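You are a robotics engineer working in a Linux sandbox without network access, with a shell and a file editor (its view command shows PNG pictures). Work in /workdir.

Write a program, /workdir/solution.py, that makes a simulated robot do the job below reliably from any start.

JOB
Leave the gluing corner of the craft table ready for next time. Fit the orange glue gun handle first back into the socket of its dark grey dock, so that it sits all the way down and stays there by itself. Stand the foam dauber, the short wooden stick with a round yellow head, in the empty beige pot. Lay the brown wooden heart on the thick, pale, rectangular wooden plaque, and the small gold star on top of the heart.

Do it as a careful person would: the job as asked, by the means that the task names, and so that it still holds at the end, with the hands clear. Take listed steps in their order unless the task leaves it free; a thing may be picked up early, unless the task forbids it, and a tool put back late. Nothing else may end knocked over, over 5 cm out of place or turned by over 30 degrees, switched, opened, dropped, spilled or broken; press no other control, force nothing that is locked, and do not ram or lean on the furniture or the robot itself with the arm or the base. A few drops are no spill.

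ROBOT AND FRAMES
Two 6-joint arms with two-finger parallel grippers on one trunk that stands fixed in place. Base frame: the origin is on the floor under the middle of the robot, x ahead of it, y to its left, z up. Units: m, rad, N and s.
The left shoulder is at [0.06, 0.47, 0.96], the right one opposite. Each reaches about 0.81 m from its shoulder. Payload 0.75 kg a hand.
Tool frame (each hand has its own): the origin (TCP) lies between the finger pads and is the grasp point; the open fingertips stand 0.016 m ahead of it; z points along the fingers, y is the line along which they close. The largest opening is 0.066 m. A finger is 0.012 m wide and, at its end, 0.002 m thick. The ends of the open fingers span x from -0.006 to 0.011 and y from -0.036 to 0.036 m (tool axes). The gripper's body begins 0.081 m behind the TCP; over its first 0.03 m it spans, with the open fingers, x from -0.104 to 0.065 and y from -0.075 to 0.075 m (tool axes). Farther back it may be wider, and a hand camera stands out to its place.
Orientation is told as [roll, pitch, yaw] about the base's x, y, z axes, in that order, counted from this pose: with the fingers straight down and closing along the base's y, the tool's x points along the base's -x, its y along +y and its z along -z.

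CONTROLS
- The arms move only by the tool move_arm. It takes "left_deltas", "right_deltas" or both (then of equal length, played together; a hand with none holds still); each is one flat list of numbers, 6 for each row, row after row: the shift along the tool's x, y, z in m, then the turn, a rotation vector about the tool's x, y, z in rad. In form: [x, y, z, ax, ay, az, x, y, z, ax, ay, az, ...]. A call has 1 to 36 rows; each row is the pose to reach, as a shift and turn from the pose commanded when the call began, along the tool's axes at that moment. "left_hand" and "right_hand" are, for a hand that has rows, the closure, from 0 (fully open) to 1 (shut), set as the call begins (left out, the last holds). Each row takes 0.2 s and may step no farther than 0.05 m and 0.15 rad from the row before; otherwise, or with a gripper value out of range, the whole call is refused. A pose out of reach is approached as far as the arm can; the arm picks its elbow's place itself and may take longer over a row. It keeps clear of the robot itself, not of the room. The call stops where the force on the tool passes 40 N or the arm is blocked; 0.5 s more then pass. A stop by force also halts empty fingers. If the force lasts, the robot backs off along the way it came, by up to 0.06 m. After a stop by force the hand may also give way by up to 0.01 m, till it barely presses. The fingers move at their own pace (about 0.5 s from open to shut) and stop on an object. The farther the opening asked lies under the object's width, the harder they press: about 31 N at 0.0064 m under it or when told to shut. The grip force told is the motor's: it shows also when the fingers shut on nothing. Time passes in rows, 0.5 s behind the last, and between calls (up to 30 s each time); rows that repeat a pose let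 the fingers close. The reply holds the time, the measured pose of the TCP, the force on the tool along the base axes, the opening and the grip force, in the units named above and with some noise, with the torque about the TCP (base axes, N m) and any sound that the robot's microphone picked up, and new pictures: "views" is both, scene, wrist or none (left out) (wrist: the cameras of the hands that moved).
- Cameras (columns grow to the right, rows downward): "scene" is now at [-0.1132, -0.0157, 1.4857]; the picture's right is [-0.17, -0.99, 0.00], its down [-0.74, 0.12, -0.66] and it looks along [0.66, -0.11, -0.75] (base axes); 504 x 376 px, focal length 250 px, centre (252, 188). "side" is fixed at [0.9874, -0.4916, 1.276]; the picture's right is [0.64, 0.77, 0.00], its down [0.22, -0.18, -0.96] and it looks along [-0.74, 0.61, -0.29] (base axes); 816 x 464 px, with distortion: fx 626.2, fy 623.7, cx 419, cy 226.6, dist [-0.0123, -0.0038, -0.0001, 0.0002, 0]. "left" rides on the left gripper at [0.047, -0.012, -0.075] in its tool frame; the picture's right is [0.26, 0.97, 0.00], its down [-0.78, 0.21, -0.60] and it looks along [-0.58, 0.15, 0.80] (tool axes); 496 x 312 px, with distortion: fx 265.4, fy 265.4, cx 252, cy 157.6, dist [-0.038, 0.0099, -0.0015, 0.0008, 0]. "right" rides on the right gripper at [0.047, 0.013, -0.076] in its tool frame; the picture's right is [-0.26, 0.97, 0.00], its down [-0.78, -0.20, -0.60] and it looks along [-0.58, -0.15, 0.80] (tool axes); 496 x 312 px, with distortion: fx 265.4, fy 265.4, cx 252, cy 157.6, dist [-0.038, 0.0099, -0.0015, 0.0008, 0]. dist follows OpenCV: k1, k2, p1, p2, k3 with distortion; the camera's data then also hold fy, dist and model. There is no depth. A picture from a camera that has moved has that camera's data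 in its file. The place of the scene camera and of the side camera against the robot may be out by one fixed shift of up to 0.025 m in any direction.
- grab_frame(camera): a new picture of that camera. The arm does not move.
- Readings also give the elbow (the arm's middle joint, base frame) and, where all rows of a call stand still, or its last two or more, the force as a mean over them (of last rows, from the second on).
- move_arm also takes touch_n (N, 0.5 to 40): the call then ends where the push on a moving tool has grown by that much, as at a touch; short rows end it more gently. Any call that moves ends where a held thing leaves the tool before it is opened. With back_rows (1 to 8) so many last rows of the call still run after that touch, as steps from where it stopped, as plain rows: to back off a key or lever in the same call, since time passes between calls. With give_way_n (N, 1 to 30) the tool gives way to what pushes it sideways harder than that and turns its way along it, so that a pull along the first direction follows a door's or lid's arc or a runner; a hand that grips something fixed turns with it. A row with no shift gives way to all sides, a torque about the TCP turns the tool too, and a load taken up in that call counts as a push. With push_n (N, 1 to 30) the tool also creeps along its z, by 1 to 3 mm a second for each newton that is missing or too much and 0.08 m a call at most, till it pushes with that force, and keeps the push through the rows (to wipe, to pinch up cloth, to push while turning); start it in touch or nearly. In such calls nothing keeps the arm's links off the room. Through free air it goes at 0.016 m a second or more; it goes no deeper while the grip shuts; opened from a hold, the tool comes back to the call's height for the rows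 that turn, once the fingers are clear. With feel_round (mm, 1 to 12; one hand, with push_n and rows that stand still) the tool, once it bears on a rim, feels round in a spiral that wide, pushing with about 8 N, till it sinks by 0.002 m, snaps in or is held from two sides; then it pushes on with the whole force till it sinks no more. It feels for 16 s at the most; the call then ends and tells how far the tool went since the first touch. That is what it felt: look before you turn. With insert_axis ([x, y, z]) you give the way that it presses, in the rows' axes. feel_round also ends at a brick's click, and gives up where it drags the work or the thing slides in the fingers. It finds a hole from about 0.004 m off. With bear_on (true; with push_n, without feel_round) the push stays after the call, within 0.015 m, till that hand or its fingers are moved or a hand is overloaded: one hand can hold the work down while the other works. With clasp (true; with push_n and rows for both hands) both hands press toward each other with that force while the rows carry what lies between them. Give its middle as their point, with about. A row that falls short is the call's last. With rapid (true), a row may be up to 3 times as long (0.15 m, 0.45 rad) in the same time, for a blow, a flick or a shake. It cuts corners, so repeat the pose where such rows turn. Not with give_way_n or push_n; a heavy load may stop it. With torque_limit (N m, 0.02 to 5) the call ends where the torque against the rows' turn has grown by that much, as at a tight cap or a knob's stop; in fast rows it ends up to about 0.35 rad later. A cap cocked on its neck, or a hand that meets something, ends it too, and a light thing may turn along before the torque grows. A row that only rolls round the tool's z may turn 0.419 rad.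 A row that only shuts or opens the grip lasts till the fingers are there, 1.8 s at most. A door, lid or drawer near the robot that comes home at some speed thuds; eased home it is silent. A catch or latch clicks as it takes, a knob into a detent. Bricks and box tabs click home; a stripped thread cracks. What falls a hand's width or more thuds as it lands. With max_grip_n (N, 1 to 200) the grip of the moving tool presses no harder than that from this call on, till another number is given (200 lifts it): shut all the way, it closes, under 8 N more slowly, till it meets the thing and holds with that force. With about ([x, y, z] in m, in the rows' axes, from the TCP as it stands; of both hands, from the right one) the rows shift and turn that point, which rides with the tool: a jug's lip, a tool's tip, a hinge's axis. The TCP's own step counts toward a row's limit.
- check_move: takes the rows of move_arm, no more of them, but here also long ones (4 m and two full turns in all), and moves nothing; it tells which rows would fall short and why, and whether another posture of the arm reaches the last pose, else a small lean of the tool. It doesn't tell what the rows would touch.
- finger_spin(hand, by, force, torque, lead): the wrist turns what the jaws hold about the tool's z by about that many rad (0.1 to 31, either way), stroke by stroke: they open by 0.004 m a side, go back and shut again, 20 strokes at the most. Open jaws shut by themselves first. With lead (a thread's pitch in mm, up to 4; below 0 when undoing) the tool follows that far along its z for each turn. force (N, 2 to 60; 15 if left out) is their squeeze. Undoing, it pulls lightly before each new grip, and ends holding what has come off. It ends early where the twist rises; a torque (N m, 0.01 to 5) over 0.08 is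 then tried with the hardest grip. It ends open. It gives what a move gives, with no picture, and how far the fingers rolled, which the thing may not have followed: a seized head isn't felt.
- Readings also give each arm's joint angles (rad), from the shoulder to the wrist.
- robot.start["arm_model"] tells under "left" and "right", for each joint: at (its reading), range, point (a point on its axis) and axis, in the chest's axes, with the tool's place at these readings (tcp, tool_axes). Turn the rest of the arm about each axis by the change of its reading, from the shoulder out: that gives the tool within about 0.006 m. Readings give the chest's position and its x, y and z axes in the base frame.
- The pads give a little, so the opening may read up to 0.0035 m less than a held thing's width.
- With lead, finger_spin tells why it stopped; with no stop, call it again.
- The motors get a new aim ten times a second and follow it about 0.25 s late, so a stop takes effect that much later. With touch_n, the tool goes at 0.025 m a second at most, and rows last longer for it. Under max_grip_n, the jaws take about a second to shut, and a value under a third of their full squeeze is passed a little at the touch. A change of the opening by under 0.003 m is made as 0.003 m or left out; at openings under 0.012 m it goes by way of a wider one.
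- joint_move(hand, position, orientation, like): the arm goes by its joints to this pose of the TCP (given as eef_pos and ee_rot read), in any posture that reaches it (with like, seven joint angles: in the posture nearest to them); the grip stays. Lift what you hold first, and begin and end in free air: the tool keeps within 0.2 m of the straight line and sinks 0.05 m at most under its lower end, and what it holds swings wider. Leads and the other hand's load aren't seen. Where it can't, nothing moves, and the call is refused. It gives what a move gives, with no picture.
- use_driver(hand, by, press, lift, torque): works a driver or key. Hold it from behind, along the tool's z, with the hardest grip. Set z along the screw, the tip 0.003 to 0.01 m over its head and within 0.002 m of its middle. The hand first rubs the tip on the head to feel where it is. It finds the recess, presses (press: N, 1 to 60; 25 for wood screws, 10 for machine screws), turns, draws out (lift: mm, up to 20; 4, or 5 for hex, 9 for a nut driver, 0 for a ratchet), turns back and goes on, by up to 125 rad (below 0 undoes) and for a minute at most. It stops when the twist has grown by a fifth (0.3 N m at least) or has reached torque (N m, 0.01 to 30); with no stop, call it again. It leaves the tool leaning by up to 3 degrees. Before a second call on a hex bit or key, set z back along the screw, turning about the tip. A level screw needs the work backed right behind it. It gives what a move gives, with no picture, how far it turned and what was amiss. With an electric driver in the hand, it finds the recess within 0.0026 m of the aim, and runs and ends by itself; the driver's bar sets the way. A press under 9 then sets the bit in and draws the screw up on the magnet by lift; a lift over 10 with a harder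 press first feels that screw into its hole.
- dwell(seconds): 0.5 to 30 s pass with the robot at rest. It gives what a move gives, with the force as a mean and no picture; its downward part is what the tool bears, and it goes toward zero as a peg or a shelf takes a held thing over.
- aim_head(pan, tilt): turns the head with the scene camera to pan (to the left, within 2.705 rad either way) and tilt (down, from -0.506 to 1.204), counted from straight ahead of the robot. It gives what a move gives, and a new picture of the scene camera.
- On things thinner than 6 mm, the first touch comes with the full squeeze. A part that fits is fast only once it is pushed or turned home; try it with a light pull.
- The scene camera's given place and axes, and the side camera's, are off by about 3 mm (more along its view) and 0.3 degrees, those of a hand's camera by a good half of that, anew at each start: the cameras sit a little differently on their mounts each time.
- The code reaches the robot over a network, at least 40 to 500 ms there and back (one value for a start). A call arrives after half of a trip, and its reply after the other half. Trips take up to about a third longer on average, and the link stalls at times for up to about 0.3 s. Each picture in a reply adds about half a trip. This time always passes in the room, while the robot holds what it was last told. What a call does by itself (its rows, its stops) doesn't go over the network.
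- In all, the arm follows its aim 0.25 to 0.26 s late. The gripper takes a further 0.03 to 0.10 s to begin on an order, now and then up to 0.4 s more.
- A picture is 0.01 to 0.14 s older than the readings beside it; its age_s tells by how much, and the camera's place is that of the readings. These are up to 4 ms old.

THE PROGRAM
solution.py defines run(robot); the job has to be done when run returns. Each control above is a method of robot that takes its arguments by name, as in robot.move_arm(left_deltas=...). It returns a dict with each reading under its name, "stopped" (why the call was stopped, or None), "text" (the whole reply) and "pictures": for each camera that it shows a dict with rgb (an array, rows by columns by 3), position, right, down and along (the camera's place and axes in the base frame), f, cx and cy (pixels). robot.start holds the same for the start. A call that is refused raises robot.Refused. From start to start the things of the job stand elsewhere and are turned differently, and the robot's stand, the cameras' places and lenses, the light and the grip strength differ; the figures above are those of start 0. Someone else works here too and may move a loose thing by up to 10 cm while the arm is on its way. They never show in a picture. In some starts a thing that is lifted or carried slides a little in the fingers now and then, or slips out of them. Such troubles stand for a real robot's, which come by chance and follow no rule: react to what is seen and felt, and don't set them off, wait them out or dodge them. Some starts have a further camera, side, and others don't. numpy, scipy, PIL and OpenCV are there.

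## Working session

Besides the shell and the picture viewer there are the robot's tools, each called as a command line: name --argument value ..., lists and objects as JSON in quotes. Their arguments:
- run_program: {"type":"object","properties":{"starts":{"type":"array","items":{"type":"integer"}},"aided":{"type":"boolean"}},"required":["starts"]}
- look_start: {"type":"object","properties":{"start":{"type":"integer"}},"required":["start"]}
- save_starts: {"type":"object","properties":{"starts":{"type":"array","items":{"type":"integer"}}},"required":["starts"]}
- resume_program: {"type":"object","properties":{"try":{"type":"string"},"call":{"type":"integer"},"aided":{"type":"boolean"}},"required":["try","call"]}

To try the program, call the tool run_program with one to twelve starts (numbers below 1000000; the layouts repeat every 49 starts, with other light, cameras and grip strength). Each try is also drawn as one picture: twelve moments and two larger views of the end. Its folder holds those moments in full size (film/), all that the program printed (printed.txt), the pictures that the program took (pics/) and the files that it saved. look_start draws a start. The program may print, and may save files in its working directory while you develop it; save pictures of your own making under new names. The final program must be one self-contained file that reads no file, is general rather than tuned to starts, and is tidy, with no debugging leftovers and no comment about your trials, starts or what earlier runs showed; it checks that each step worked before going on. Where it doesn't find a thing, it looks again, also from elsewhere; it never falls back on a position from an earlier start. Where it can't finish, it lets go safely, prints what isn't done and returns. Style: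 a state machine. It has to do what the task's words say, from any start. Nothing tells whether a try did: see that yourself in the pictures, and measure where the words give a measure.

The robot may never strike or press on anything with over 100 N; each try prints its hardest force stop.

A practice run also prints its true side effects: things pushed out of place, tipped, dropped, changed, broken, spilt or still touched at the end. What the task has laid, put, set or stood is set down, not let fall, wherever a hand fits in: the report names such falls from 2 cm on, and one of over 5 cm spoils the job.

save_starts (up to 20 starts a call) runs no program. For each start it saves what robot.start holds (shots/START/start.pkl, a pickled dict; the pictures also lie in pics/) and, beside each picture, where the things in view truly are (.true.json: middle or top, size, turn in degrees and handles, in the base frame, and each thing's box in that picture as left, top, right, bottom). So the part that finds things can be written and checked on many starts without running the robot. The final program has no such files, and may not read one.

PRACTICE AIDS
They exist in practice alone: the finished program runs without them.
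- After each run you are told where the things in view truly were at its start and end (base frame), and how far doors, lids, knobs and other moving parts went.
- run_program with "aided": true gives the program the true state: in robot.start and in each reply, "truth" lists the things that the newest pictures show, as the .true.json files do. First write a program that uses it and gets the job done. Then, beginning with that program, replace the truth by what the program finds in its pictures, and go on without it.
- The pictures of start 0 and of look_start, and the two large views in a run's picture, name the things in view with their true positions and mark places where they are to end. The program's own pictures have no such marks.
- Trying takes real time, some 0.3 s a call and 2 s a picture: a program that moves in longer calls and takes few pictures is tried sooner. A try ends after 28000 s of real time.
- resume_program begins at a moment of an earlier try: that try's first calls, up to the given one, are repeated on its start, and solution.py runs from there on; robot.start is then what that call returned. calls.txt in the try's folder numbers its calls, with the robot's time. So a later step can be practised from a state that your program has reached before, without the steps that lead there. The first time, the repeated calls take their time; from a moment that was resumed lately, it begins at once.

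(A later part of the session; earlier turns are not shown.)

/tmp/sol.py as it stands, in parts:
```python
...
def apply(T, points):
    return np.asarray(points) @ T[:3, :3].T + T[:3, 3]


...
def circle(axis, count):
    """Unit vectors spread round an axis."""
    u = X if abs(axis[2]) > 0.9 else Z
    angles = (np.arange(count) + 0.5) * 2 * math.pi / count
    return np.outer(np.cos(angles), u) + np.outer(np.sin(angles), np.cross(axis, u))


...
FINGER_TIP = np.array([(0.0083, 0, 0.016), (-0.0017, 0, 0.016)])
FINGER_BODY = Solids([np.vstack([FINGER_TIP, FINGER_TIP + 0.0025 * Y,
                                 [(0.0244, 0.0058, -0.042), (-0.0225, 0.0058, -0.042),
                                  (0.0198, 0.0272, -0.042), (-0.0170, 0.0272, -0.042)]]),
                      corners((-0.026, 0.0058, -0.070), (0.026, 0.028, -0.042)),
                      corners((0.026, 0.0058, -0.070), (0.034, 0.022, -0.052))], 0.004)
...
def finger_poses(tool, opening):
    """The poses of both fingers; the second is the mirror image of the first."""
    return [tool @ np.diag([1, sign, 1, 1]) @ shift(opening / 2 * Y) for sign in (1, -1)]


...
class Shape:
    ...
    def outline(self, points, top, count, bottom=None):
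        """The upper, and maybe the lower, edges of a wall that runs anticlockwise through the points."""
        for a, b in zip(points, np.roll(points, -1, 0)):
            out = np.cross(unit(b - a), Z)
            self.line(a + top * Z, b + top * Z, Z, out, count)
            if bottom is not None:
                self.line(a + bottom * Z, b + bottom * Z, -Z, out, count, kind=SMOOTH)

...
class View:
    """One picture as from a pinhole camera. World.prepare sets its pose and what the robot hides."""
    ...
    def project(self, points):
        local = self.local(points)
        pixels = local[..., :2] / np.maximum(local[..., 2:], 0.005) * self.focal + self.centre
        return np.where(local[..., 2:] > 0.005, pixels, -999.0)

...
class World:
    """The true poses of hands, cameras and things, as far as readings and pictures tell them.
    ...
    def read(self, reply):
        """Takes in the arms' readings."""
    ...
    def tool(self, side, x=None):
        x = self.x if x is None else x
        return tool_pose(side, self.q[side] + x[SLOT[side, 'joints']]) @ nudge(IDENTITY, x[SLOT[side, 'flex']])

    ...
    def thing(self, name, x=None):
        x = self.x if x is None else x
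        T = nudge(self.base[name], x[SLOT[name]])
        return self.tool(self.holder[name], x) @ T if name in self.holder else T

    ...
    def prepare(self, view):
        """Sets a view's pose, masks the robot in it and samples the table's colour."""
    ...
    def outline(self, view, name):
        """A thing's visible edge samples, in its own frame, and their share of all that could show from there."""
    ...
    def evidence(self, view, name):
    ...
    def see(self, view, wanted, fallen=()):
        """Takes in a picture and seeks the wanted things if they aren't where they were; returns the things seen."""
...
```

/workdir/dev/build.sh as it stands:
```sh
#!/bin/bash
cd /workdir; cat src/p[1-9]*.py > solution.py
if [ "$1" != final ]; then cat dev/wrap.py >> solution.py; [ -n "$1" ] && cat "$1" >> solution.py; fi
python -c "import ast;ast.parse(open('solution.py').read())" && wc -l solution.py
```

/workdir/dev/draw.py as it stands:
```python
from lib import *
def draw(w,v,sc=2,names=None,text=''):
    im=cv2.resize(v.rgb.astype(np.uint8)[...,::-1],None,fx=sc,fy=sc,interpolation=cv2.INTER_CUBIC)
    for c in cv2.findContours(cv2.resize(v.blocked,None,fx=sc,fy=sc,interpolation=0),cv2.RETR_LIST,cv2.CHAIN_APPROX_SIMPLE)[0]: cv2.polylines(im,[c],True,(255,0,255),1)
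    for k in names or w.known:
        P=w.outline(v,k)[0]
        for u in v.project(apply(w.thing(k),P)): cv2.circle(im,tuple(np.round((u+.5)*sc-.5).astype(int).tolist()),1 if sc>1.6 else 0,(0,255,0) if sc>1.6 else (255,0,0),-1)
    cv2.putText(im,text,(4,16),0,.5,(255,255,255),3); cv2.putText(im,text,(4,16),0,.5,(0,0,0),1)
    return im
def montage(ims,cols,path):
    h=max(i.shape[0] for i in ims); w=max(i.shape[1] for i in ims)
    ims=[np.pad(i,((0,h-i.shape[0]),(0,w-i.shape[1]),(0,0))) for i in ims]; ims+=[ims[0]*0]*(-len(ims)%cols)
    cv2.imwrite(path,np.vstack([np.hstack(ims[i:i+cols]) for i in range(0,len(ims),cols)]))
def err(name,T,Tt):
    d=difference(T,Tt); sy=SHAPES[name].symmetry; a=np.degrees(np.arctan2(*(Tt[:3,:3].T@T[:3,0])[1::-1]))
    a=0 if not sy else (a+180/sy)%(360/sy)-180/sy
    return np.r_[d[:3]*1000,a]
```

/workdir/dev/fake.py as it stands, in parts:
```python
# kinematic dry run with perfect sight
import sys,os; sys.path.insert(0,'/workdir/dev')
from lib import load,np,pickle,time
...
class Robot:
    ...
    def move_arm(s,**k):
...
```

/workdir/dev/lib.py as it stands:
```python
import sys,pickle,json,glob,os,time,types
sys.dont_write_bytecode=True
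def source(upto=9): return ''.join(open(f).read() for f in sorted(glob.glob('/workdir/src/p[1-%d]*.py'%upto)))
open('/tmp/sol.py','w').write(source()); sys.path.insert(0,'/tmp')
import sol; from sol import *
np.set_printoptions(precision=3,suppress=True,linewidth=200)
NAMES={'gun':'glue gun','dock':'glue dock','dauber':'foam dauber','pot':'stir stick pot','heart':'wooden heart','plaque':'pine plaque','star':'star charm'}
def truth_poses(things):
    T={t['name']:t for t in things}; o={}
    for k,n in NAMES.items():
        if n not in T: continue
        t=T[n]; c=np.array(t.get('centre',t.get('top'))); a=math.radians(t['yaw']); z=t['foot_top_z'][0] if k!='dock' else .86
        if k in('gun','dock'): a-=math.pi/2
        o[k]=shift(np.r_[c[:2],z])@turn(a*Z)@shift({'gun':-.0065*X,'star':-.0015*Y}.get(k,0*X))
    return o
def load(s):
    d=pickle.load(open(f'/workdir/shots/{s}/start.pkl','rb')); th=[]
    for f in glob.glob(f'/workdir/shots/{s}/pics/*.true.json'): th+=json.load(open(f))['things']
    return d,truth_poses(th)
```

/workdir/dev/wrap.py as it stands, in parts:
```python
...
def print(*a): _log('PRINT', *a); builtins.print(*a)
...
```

View /workdir/runs/006_start0/film.png

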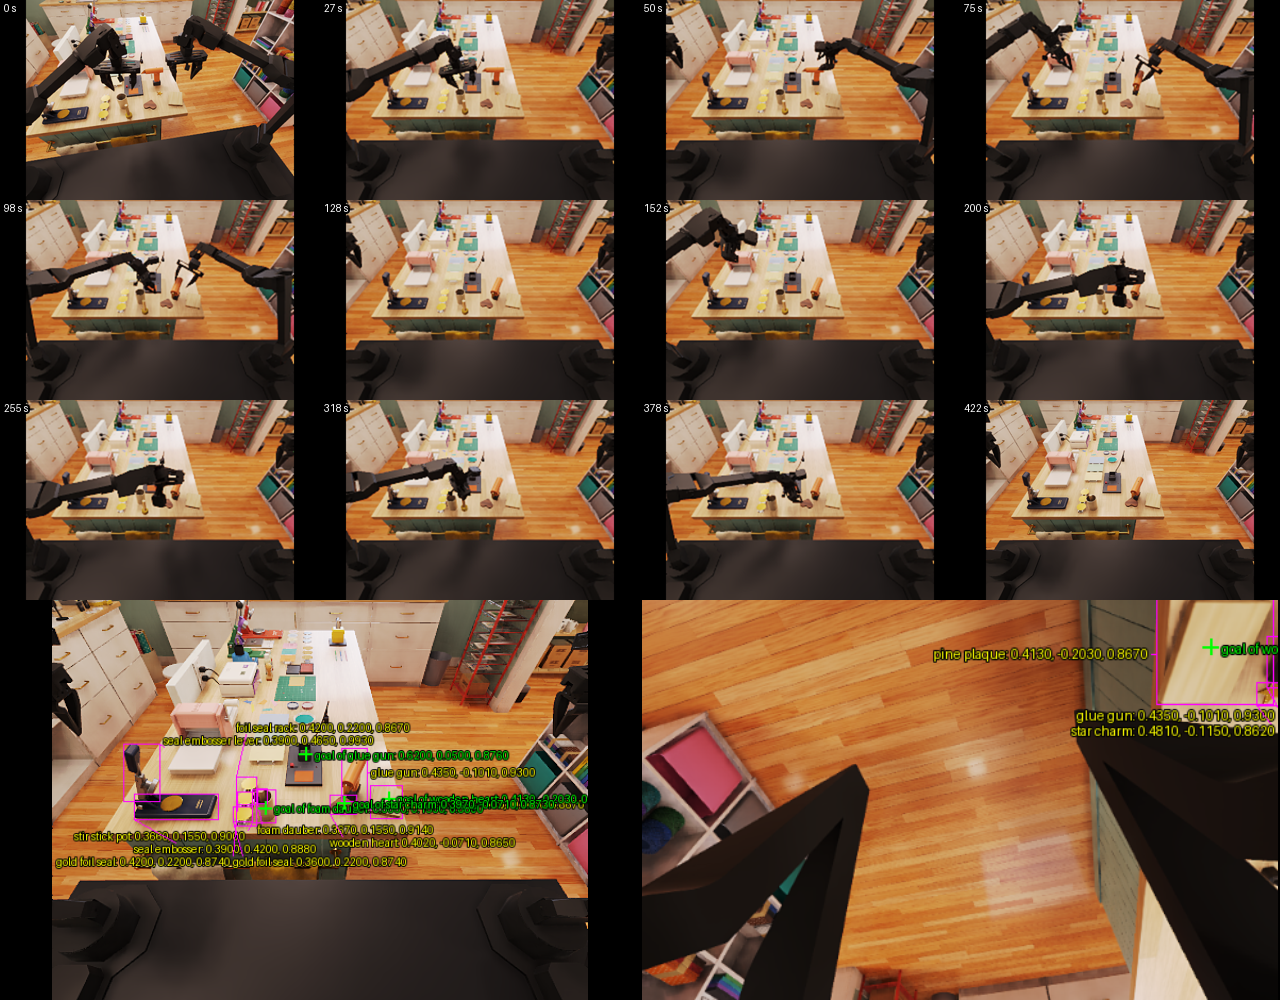

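```bash
cd /workdir; sed -n '130,216p' runs/006_start0/log.txt | cut -c1-200
```

```text
PLAN (426s) gun
SEARCH (426s) gun
RECOVER (426s) gun
PLAN (426s) gun
  leg dauber left  tilt 10 at [ 1.  -1.7 94.4] roll -0 q [-0.95, 0.31, 1.51, -0.02, 1.15, 0.1]
REACH (434s) dauber
  107 t302 l to [ 328.7   94.4 1101. ] err [ 1.6  0.2 -3.1] 0.1deg F [ 0 -1 -5] w 66.1
  108 SEE left 0.2s |doc 42 95 99 d0.5,0.0 |gun 99 66 54 d0.4,0.0 |hea 99 78 99 d0.2,0.0 |pot 93 68 99 d0.7,0.2 |DAU 32 54 93 d0.1,0.4 |pla 66 64 51 d1.8,0.5 |sta? 99 30 61 d0.4,0.0
  109 t305 l to [ 331.9   87.8 1025.1] err [1.2 0.  5.8] 0.9deg F [ 2 -2  7] w 58.0
  110 SEE left 0.2s |doc? 14 98 99 d0.1,0.0 |gun 99 67 61 d0.1,0.1 |hea 99 76 99 d0.1,0.1 |pot 80 72 99 d0.2,0.2 |DAU 69 84 99 d0.3,0.5 |pla 21 83 39 d0.3,0.0 |sta? 99 27 49 d0.2,0.0
  111 t308 l to [332.4  84.7 983.9] err [0.4 0.  1.4] 0.3deg F [ 2 -1  7] w 58.0
  112 SEE left 0.3s |gun 75 63 61 d0.1,0.1 |hea 99 73 99 d0.2,0.0 |pot? 58 13 22 d0.2,0.0 |DAU 84 94 99 d0.3,0.7 |sta 56 53 58 d0.5,0.2
  113 t311 l to [331.8  82.8 961.7] err [-1.3 -0.2 -1. ] 0.3deg F [ 3 -3  6] w 58.0
  114 t313 l to [333.1  81.9 955.6] err [-0.3 -0.6  0.9] 0.3deg F [ 0 -2  6] w 58.0
GRIP (469s) dauber
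  115 fingers left -> 14.2 force 31.2
  116 t318 l to [333.3  82.9 985.4] err [-0.1  0.8 -9. ] 0.7deg F [ 0 -1 -9] w 14.5
CARRY (478s) dauber
  117 SEE left 0.2s |gun 34 80 67 d0.0,0.0 |hea 17 86 99 d0.1,0.0 |pot? 71 20 11 d0.0,0.0 |DAU 65 92 95 d1.2,0.9
  118 t322 l to [ 416.   111.5 1068. ] err [-0.6  1.7  8.6] 0.9deg F [-7  6 -1] w 14.5
LOWER (487s) dauber
  120 t328 r to [ 299.7    3.2 1074. ] err [-6.8  0.7  1.7] 0.9deg F [-3 -9 -1] w 65.5
  121 SEE right 0.4s |doc 35 94 86 d0.3,0.1 |gun? 14 12 59 d0.5,0.1 |hea 44 79 99 d0.5,0.1 |POT 99 71 99 d63.8,2.1 |DAU 70 77 99 d2.0,0.2 |pla 53 43 89 d0.3,0.1 |sta? 74 29 70 d0.2,0.1
  122 SEE left 0.2s |doc 25 94 88 d0.4,0.0 |hea 85 66 98 d0.2,0.0 |POT? 0 0 0 d0.4,0.1 |DAU 66 88 99 d0.8,0.3 |pla 91 59 74 d0.6,0.2 |sta? 99 25 67 d0.4,0.0
  123 t331 l to [ 417.1  110.9 1070.1] err [-0.1  0.1 -2.5] 0.3deg F [-18  16 -11] w 14.5
CARRY (505s) dauber
  125 t336 r to [ 306.9 -471.8 1195.4] err [ 2.3 -1.7 -0.3] 1.4deg F [12  1  9] w 65.5
  126 SEE left 0.3s |doc 26 88 99 d0.1,0.0 |hea 85 66 97 d0.1,0.0 |DAU 66 88 99 d0.9,0.3 |pla 91 61 74 d0.1,0.2 |sta? 99 23 63 d0.1,0.0
  127 t339 l to [ 371.5  152.3 1055.9] err [ 1.4 -1.1 -3.3] 0.4deg F [ 15 -13   6] w 14.5
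LOWER (522s) dauber
  128 t344 r to [ 320.7    8.  1065.4] err [-9.3  2.2 -5.4] 2.2deg F [-12 -14  -4] w 65.5
  129 SEE right 0.2s |POT 78 73 99 d0.2,0.2 |DAU 70 62 99 d1.6,0.9 |pla? 36 26 93 d0.0,0.0
  130 SEE left 0.1s |POT 29 64 59 d0.2,1.6 |DAU 65 97 99 d0.3,0.4 |pla 48 39 99 d0.1,0.0 |sta 35 49 59 d0.1,0.0
  131 t347 l to [ 369.6  152.6 1050.9] err [-0.4 -0.5  1.1] 0.2deg F [ 14 -12   6] w 14.5
  132 SEE right 0.2s |POT 74 74 99 d0.1,0.0 |DAU 70 60 99 d0.5,0.1 |pla? 36 22 63 d0.0,0.0
  133 SEE left 0.1s |POT 31 66 59 d0.1,0.6 |DAU 65 96 99 d0.6,0.7 |pla 48 40 99 d0.1,0.0 |sta 42 47 59 d0.2,0.1
  134 t350 l to [ 369.4  153.2 1040.6] err [-0.2 -0.3 -0. ] 0.4deg F [ 14 -12   6] w 14.5
  135 SEE right 0.1s |POT 71 73 97 d0.1,0.0 |DAU 69 57 99 d0.9,0.3 |pla? 34 24 94 d0.0,0.0
  136 SEE left 0.1s |POT 39 68 59 d0.1,0.4 |DAU 66 94 99 d0.3,0.5 |pla 48 37 99 d0.0,0.0 |sta 35 44 59 d0.1,0.0
  137 t354 l to [ 368.9  154.  1024.4] err [-1.   0.7  2.6] 0.3deg F [-6  4  0] w 14.5
  138 t356 l to [370.8 152.6 975.3] err [ 0.8 -0.6  2.5] 0.3deg F [ 1 -2  8] w 14.5
  139 t358 l to [370.5 153.8 959.3] err [ 0.5  0.5 -0. ] 0.4deg F [ 2 -1  5] w 14.5
RELEASE (560s) dauber
  140 fingers left -> 34.5 force 0.1
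  141 t363 l to [367.7 155.5 985.7] err [-0.6 -0.3 -8. ] 0.7deg F [ 0  0 -8] w 34.5
  142 t366 l to [ 364.3  163.9 1089.1] err [0.1 1.7 0.7] 0.4deg F [-2  0 -8] w 66.1
  143 SEE left 0.2s |doc 81 89 83 d0.2,0.1 |gun 84 77 55 d0.1,0.0 |hea 53 83 99 d0.3,0.0 |pot 61 63 99 d0.4,0.1 |DAU 99 98 78 d0.5,0.1 |pla? 53 23 54 d0.2,0.0
  144 SEE right 0.2s |pot 83 73 98 d0.2,0.0 |DAU 99 67 60 d1.8,0.2 |pla? 36 23 90 d0.1,0.0
PLAN (573s) dauber
  leg heart left  tilt 35 at [21.7 18.2 19.4] roll 0 q [-0.89, 0.58, 1.46, -0.47, 0.59, 0.79]
REACH (573s) heart
  145 t372 r to [ 306.7 -469.8 1195.6] err [ 2.1  0.2 -0.1] 1.8deg F [12  2 10] w 65.5
  146 t375 l to [ 377.3   26.6 1029.5] err [ 0.1 -0.2  7.6] 0.5deg F [ 3 -2  6] w 66.1
  147 SEE left 0.1s |doc? 12 88 99 d0.2,0.0 |gun 99 68 55 d0.1,0.0 |HEA 18 89 99 d0.1,0.0
  148 t378 l to [382.   1. 941.] err [-0.8 -0.8  0.1] 0.2deg F [ 3 -1  6] w 66.1
  149 SEE left 0.1s |gun 99 69 67 d0.2,0.0 |HEA 71 73 99 d0.4,0.2
  150 t380 l to [383.8  -7.8 904. ] err [-1.   1.5 -1.6] 0.5deg F [-9 11  3] w 66.1
  151 t382 l to [384.9 -10.3 905.9] err [ 0.2 -1.   0.3] 0.3deg F [-10  10   1] w 66.1
  152 SEE left 0.1s |gun 65 73 98 d0.1,0.0 |HEA 99 73 98 d0.1,0.1
  153 t385 l to [386.1 -14.6 887.2] err [0.2 0.5 0.6] 0.3deg F [-8 10  2] w 66.1
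  154 t387 l to [386.4 -17.2 878.2] err [-0.   0.2 -0.8] 0.2deg F [-10  14   2] w 66.1
GRIP (598s) heart
  155 fingers left -> 0.0 force 23.9
PRINT GRIP: the fingers have shut to 0.000 m, which does not fit the heart
RECOVER (602s) heart
  156 fingers left -> 59.7 force 0.1
  157 t395 l to [379.2  10.4 964.8] err [-0.6 -0.4 -8.7] 0.9deg F [ 1 -2 -7] w 59.7
PLAN (608s) heart
SEARCH (608s) heart
  159 t401 l to [ 302.1  474.1 1197.1] err [-2.4  3.9  1.5] 1.7deg F [ 0 -1 -9] w 65.8
  161 t407 r to [296.9 -16.7 975.2] err [-5.8  1.4  0.1] 1.2deg F [ -6 -15  -2] w 65.5
  162 SEE right 0.7s |doc 64 77 87 d0.3,0.1 |gun 68 50 82 d0.3,0.1 |HEA 99 68 99 d26.8,15.2 |pot? 11 23 99 d0.1,0.0
PLAN (624s) heart
PLAN (625s) heart
PLAN (631s) star
INSPECT (631s) star
  164 t421 r to [ 304.4 -470.3 1197. ] err [-0.2 -0.3  1.3] 1.2deg F [-1 -1  7] w 65.5
  165 SEE scene 0.1s |DOC 99 86 85 d0.3,0.0 |GUN 96 87 88 d0.3,0.1 |HEA 99 74 99 d0.4,0.0 |POT 92 64 98 d0.2,0.0 |DAU 99 93 61 d0.1,0.0 |PLA 89 62 98 d0.3,0.0 |STA 99 58 73 d0.2,0.3
FINISH (645s) star
PRINT Not done: the glue gun in its dock; the heart on the plaque; the star on the heart.
END dock [622.1  50.9 859.7] yaw 180 tilt 0.2
END gun [ 445.4 -102.6  862.7] yaw 159 tilt 3.7
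END heart [404.1 -69.9 859.9] yaw 88 tilt 0.0
END pot [367.8 156.  860.4] yaw 0 tilt 0.2
END dauber [368.9 156.8 865.6] yaw 1 tilt 0.2
END plaque [645.3 167.7 860.1] yaw 1 tilt 0.2
END star [582.5 132.3 872.9] yaw 36 tilt 0.0
```

```bash
cd /workdir; cat > dev/rep.py <<'E'
# replay helpers
from draw import *
import copy
def events(run):
    d=glob.glob('/workdir/runs/%s*'%run); assert len(d)==1,d
    import builtins
    class U(pickle.Unpickler):
        def find_class(s,m,n):
            try: return super().find_class(m,n)
            except Exception: return getattr(sol,n)
    return U(open(d[0]+'/ev.pkl','rb')).load()
def world(snap):
    w=World.__new__(World); vars(w).update(copy.deepcopy(snap)); w.overview=None; return w
def sees(ev):
    pics={e[1]:e[2] for e in ev if e[0]=='pic'}; calls={e[1]:e[4] for e in ev if e[0]=='call'}
    return {e[1]:dict(cam=e[2],wanted=e[3],fallen=e[4],before=e[5],after=e[6],seen=e[7],pic=pics[e[1]][e[2]],reply=calls[e[1]]) for e in ev if e[0]=='see'}
if __name__=='__main__':
    S=sees(events(sys.argv[1])); ims=[]; mode=os.environ.get('M','after'); sc=float(os.environ.get('S',1.25))
    for n in map(int,sys.argv[2:]):
        s=S[n]; v=View(s['cam'],s['pic'])
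        if mode=='redo':
            w=world(s['before']); seen=w.see(v,s['wanted'],s['fallen']); print(n,seen,{k:np.round(w.evidence(v,k),2).tolist() for k in w.known if w.outline(v,k)[2]>.1})
        else: w=world(s[mode])
        w.prepare(v); ims.append(draw(w,v,sc,text='%d %s'%(n,s['cam'])))
    montage(ims,int(os.environ.get('C',2)),'/tmp/v.png')
E
python dev/rep.py 006 13 15 17 25 29 44 45 50 && echo ok
```

```text
ok
```

View /tmp/v.png

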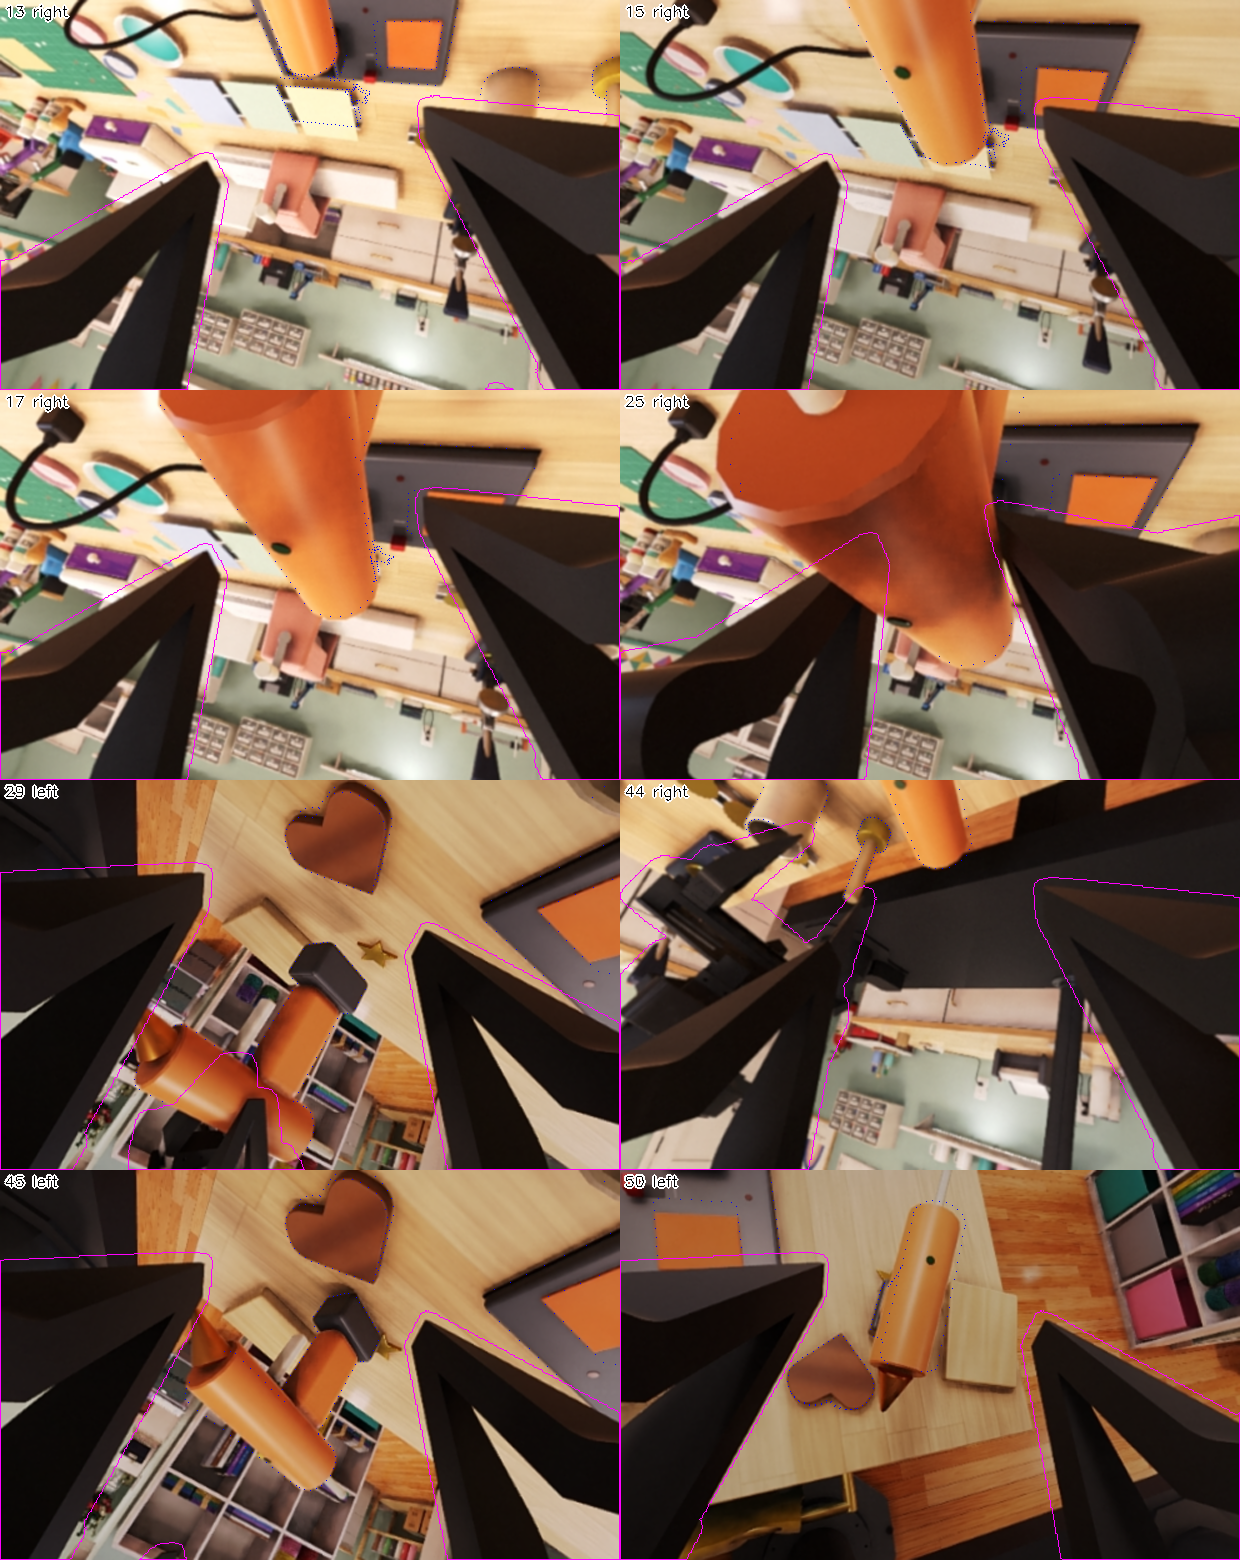

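```bash
cd /workdir; S=1.6 python dev/rep.py 006 4 6 9 149 152 162 && python - <<'E'
import sys; sys.path.insert(0,'/workdir/dev')
from rep import *
ev=events('006')
c={e[1]:e for e in ev if e[0]=='call'}
for n in (152,154,155,156):
    r=c[n][4]; print(n,[ (t['name'],t.get('centre'),t.get('yaw'),t.get('size')) for t in r.get('truth',[]) if 'heart' in t['name']], r['text'][:100].replace('\n',' | '))
print([t for t in c[152][4]['truth'] if 'heart' in t['name']])
print(c[155][4]['text'])
E
```

```text
152 [('wooden heart', [0.395, -0.044, 0.865], 73.0, [0.077, 0.07, 0.01])] taken
154 [('wooden heart', [0.395, -0.044, 0.865], 73.0, [0.077, 0.07, 0.01])] time: 386.7 | left_eef_pos: [0.3876, -0.0161, 0.8813] | left_ee_rot: [-0.096, -0.616, -1.201] | left_conta
155 [('wooden heart', [0.403, -0.071, 0.865], 88.0, [0.077, 0.07, 0.01])] time: 389.2 | left_eef_pos: [0.3881, -0.0173, 0.8814] | left_ee_rot: [-0.096, -0.618, -1.201] | left_conta
156 [('wooden heart', [0.402, -0.071, 0.865], 88.0, [0.077, 0.07, 0.01])] time: 391.4 | left_eef_pos: [0.3886, -0.0189, 0.8823] | left_ee_rot: [-0.094, -0.624, -1.199] | left_conta
[{'name': 'wooden heart', 'centre': [0.395, -0.044, 0.865], 'size': [0.077, 0.07, 0.01], 'yaw': 73.0, 'tilt': 0, 'foot_top_z': [0.86, 0.87]}]
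time: 389.2
left_eef_pos: [0.3881, -0.0173, 0.8814]
left_ee_rot: [-0.096, -0.618, -1.201]
left_contact_force: [-10.5, 13.0, 1.7]
left_mean force: [-11.29, 13.33, 1.35]
left_torque: [-0.13, -0.28, 0.11]
left_grip_width: 0.0
left_finger_force: 23.9
left_joint angles: [0.887, 0.578, 0.0, 1.461, 0.501, 0.595, -0.691]
left_elbow: [0.195, 0.3038, 1.1791]
right_eef_pos: [0.3016, -0.4691, 1.1957]
right_ee_rot: [0.035, -0.007, -0.019]
right_contact_force: [6.3, 0.2, 3.3]
right_mean force: [6.12, 0.28, 2.72]
right_torque: [0.07, -0.13, 0.01]
right_grip_width: 0.0655
right_finger_force: 0.1
right_joint angles: [-0.024, -0.293, 0.0, 1.414, 0.038, 2.016, 0.01]
right_elbow: [0.03, -0.469, 1.2641]
left joints allow a turn about the tool's z of: [2.269, -3.665]
chest position: [-0.0002, 0.0001, 0.96]
chest axes: [[1.0, 0.0, 0.0], [0.0, 1.0, 0.0], [0.0, 0.0, 1.0]]
head pan, tilt: [0.0, 0.852]
```

View /tmp/v.png

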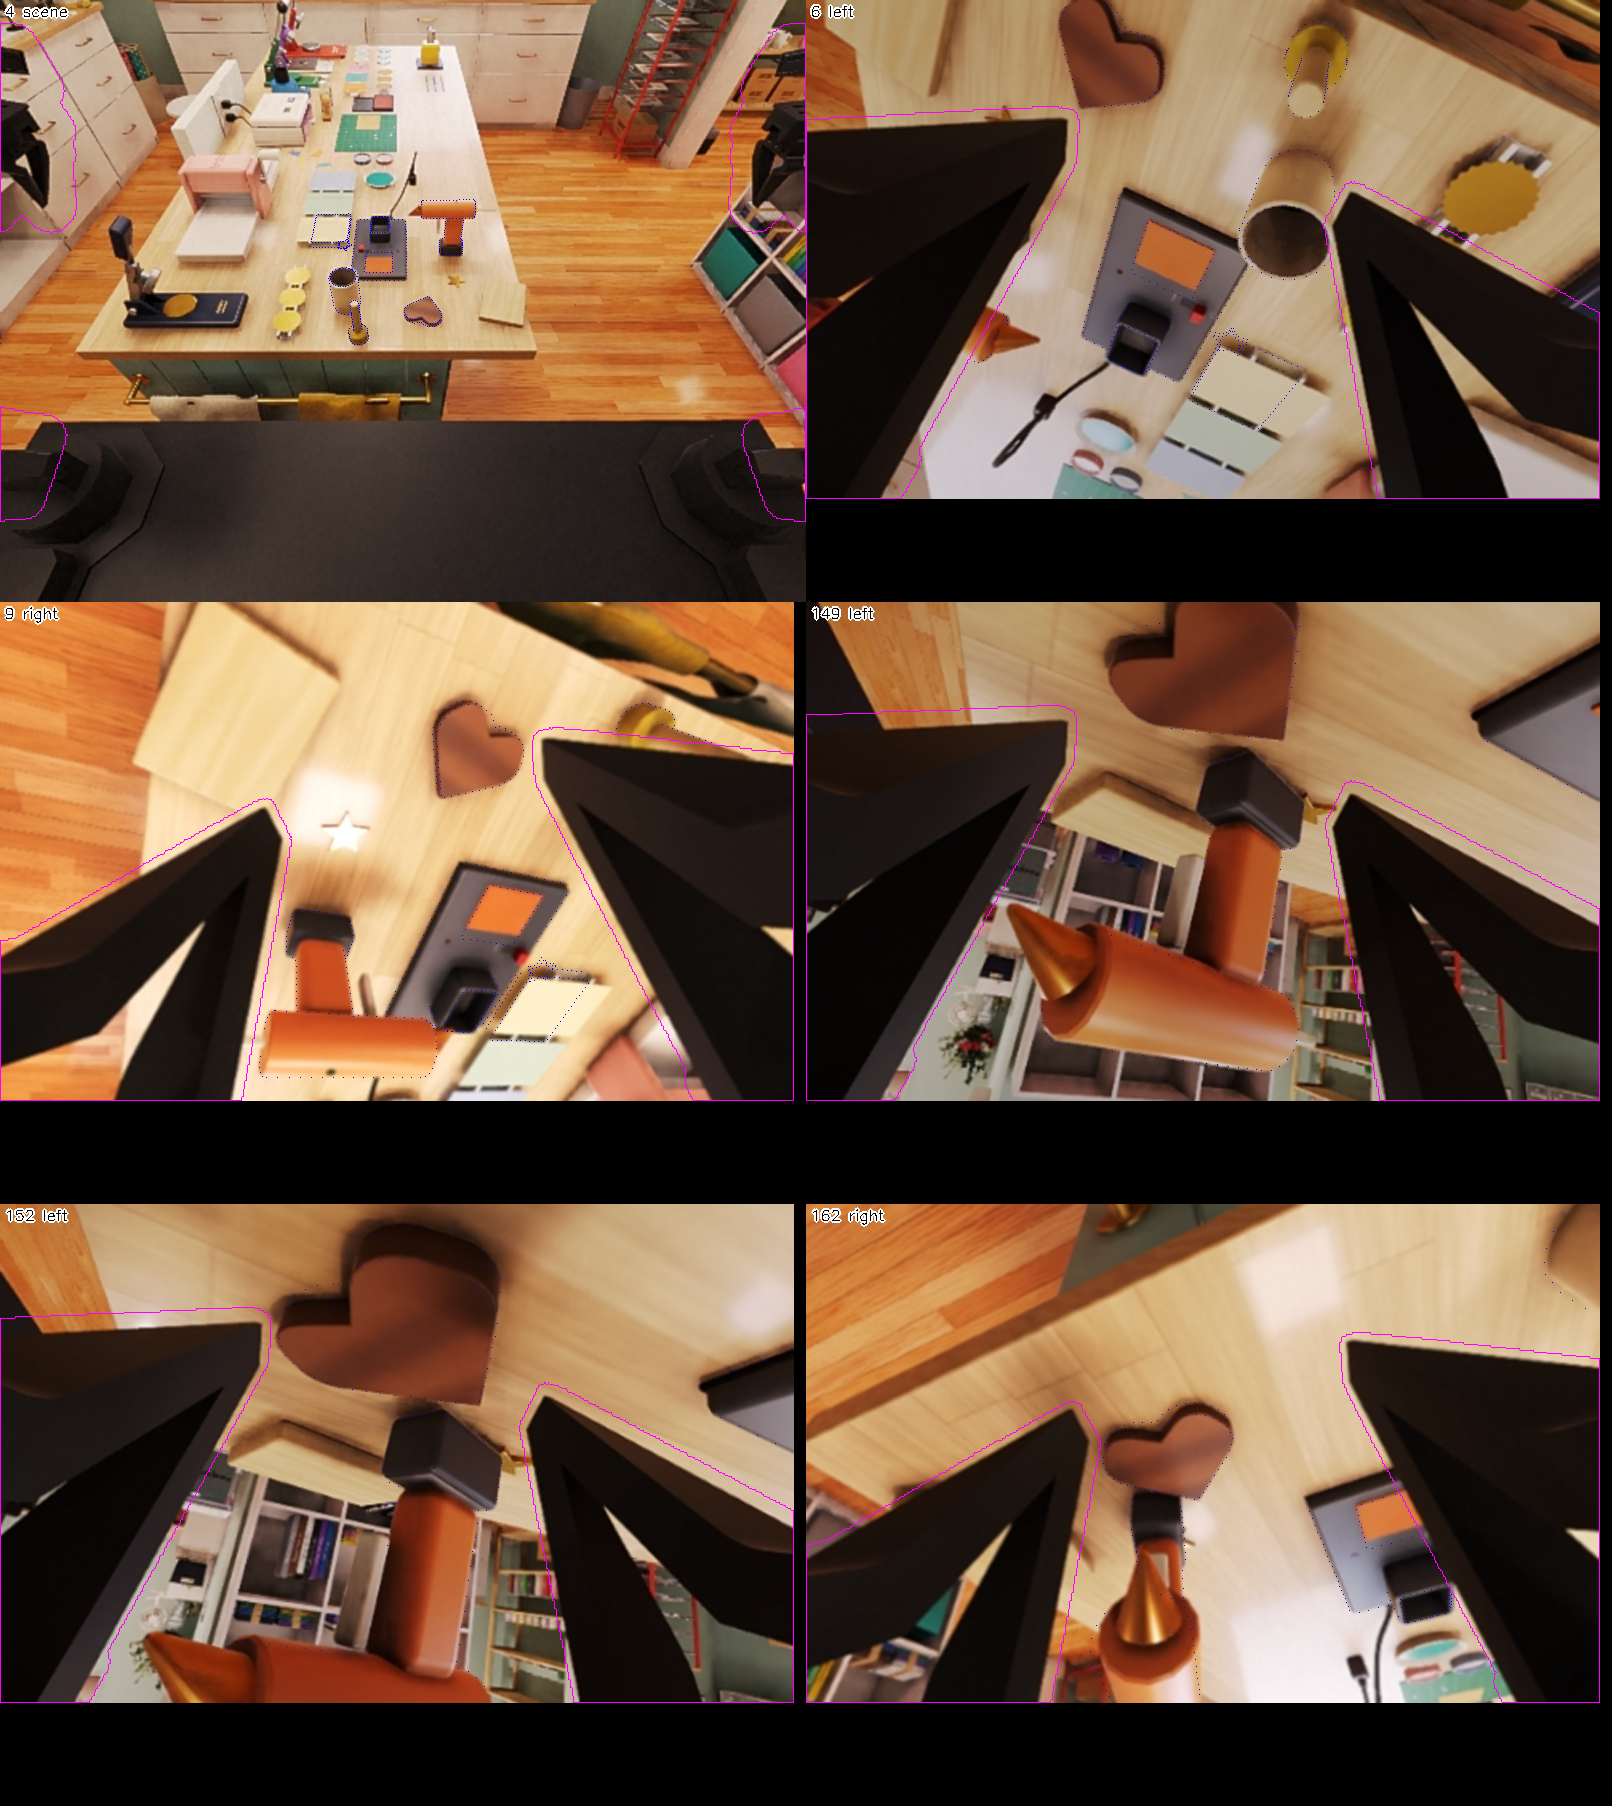

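```bash
cd /workdir; sed -n '148,157p' runs/006_start0/calls.txt | cut -c1-150; cat > dev/x_heart.py <<'E'
def ONLY_run(robot):
    import os
    builtins.print(os.getcwd(), os.path.exists('/workdir/runs/006_start0/ev.pkl'), list(robot.start.get('pictures',{})))
    out=[]
    def h(r): return [(t['centre'],t['yaw']) for t in r.get('truth',[]) if 'heart' in t['name']]
    for w in (54,50,47,44,41,38,34,0):
        r=robot.move_arm(left_deltas=[0]*18,left_hand=1-w/66,views='wrist'); out.append(r['pictures']['left'])
        builtins.print(w,r['left_grip_width'],r['left_finger_force'],h(r))
    pickle.dump(out,open('pics.pkl','wb'))
run=ONLY_run
E
dev/build.sh dev/x_heart.py
```

```text
148 377.9 s move_arm
149 378.2 s grab_frame
150 380.5 s move_arm
151 382.2 s move_arm
152 382.5 s grab_frame
153 384.9 s move_arm
154 386.7 s move_arm
155 389.2 s move_arm
156 391.4 s move_arm
157 395.2 s move_arm
1828 solution.py
```

resume_program --try "006_start0" --call 154 --aided true

```text
start 0: the program ran to its end; ended at 401 s after 8 calls; force stops 0; side effects: wood heart is still touched; picture: runs/007_start0/film.png
truly, at the start (base frame, m): glue gun middle [0.57, -0.103, 0.928], turned -180.0 degrees; glue dock top [0.62, 0.05, 0.876], turned -90.0 degrees; foam dauber middle [0.33, 0.082, 0.91], turned 23.0 degrees; stir stick pot middle [0.412, 0.111, 0.9], turned 36.0 degrees; wooden heart middle [0.395, -0.044, 0.865], turned 73.0 degrees; pine plaque middle [0.413, -0.203, 0.867], turned 166.0 degrees; star charm middle [0.478, -0.115, 0.862], turned -43.0 degrees; gold foil seal middle [0.36, 0.22, 0.874], turned -180.0 degrees; gold foil seal middle [0.42, 0.22, 0.874], turned -180.0 degrees; foil seal rack middle [0.42, 0.22, 0.867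], turned -180.0 degrees; glue gun trigger middle [0.57, -0.077, 0.938], turned to -0.0 degrees (shut 0.0, open 15.0); gold foil seal middle [0.48, 0.22, 0.874], turned -180.0 degrees; glue gun dock power switch middle [0.56, 0.091, 0.879], slid to 0.0 (shut 0.0, open 0.012); glue gun dock middle [0.58, 0.05, 0.881], turned -90.0 degrees; seal embosser lever middle [0.39, 0.465, 0.993], turned to -0.0 degrees (shut 0.0, open 55.0); greeting card middle [0.637, 0.185, 0.874], turned -180.0 degrees
truly, at the end (base frame, m): glue gun middle [0.435, -0.101, 0.93], turned -114.0 degrees; glue dock top [0.62, 0.05, 0.876], turned -90.0 degrees; foam dauber middle [0.367, 0.155, 0.914], turned 22.0 degrees; stir stick pot middle [0.366, 0.155, 0.9], turned 35.0 degrees; wooden heart middle [0.404, -0.071, 0.865], turned 92.0 degrees; pine plaque middle [0.413, -0.203, 0.867], turned 166.0 degrees; star charm middle [0.481, -0.115, 0.862], turned -43.0 degrees; glue gun trigger middle [0.411, -0.09, 0.937], turned to -0.0 degrees (shut 0.0, open 15.0); glue gun dock power switch middle [0.56, 0.091, 0.879], slid to 0.0 (shut 0.0, open 0.012); glue gun dock middle [0.58, 0.05, 0.881], turned -90.0 degrees; gold foil seal middle [0.36, 0.22, 0.874], turned -180.0 degrees; gold foil seal middle [0.42, 0.22, 0.874], turned -180.0 degrees; foil seal rack middle [0.42, 0.22, 0.867], turned -180.0 degrees; gold foil seal middle [0.48, 0.22, 0.874], turned -180.0 degrees; polishing cloth middle [0.253, 0.104, 0.673], its own corners [[0.245, 0.213, 0.575], [0.232, 0.008, 0.585], [0.268, 0.004, 0.577], [0.265, 0.208, 0.592]], 15% lying open; greeting card middle [0.637, 0.185, 0.874], turned -180.0 degrees
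truly, parts that move: glue gun trigger turns from 0 (shut) to 15 (open) degrees: -0 at the start, -0 to -0 on the way, -0 at the end; glue gun dock power switch slides from 0 (shut) to 12 (open) mm: 0 at the start, 0 to 0 on the way, 0 at the end; seal embosser lever turns from 0 (shut) to 55 (open) degrees: -0 at the start, -0 to -0 on the way, -0 at the end; roller embosser crank turns from 0 (shut) to 360 (open) degrees: 0 at the start, 0 to 0 on the way, 0 at the end
/workdir/runs/007_start0 True []
54 0.0539 0.1 [([0.395, -0.045, 0.865], 73.0)]
50 0.0502 0.6 [([0.397, -0.046, 0.865], 75.0)]
47 0.0473 0.0 [([0.4, -0.066, 0.865], 87.0)]
44 0.0444 0.1 [([0.4, -0.066, 0.865], 87.0)]
41 0.0412 0.1 [([0.4, -0.066, 0.865], 87.0)]
38 0.0383 0.0 [([0.401, -0.066, 0.865], 87.0)]
34 0.0342 0.0 [([0.402, -0.067, 0.865], 85.0)]
0 0.0 22.0 [([0.404, -0.071, 0.865], 92.0)]
```

```bash
cd /workdir; python - <<'E'
import sys; sys.path.insert(0,'/workdir/dev')
from rep import *
S=sees(events('006')); P=pickle.load(open('runs/007_start0/pics.pkl','rb'))
ev=events('006'); r=[e for e in ev if e[0]=='call' and e[1]==154][0][4]
ims=[]
for p,wd in zip(P[:4],(54,50,47,44)):
    w=world(S[152]['after']); w.read(r); w.opening['left']=wd/1000; v=View('left',p); w.prepare(v)
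    im=draw(w,v,2,names=['heart'],text=str(wd))
    for T in finger_poses(w.tool('left'),wd/1000):
        for u in v.project(apply(T,FINGER_BODY.frames[0])): cv2.circle(im,tuple(np.round(u*2+.5).astype(int).tolist()),1,(255,255,0),-1)
    ims.append(im[:450,100:900])
    if wd==54:
        for T in finger_poses(w.tool('left'),.044): print(apply(inv(w.thing('heart'))@T,FINGER_TIP)*1000)
montage(ims,2,'/tmp/v.png')
E
```

```text
[[30.871 -1.987  0.749]
 [23.763 -6.089  6.463]]
[[ 8.818 36.088  0.65 ]
 [ 1.71  31.986  6.364]]
```

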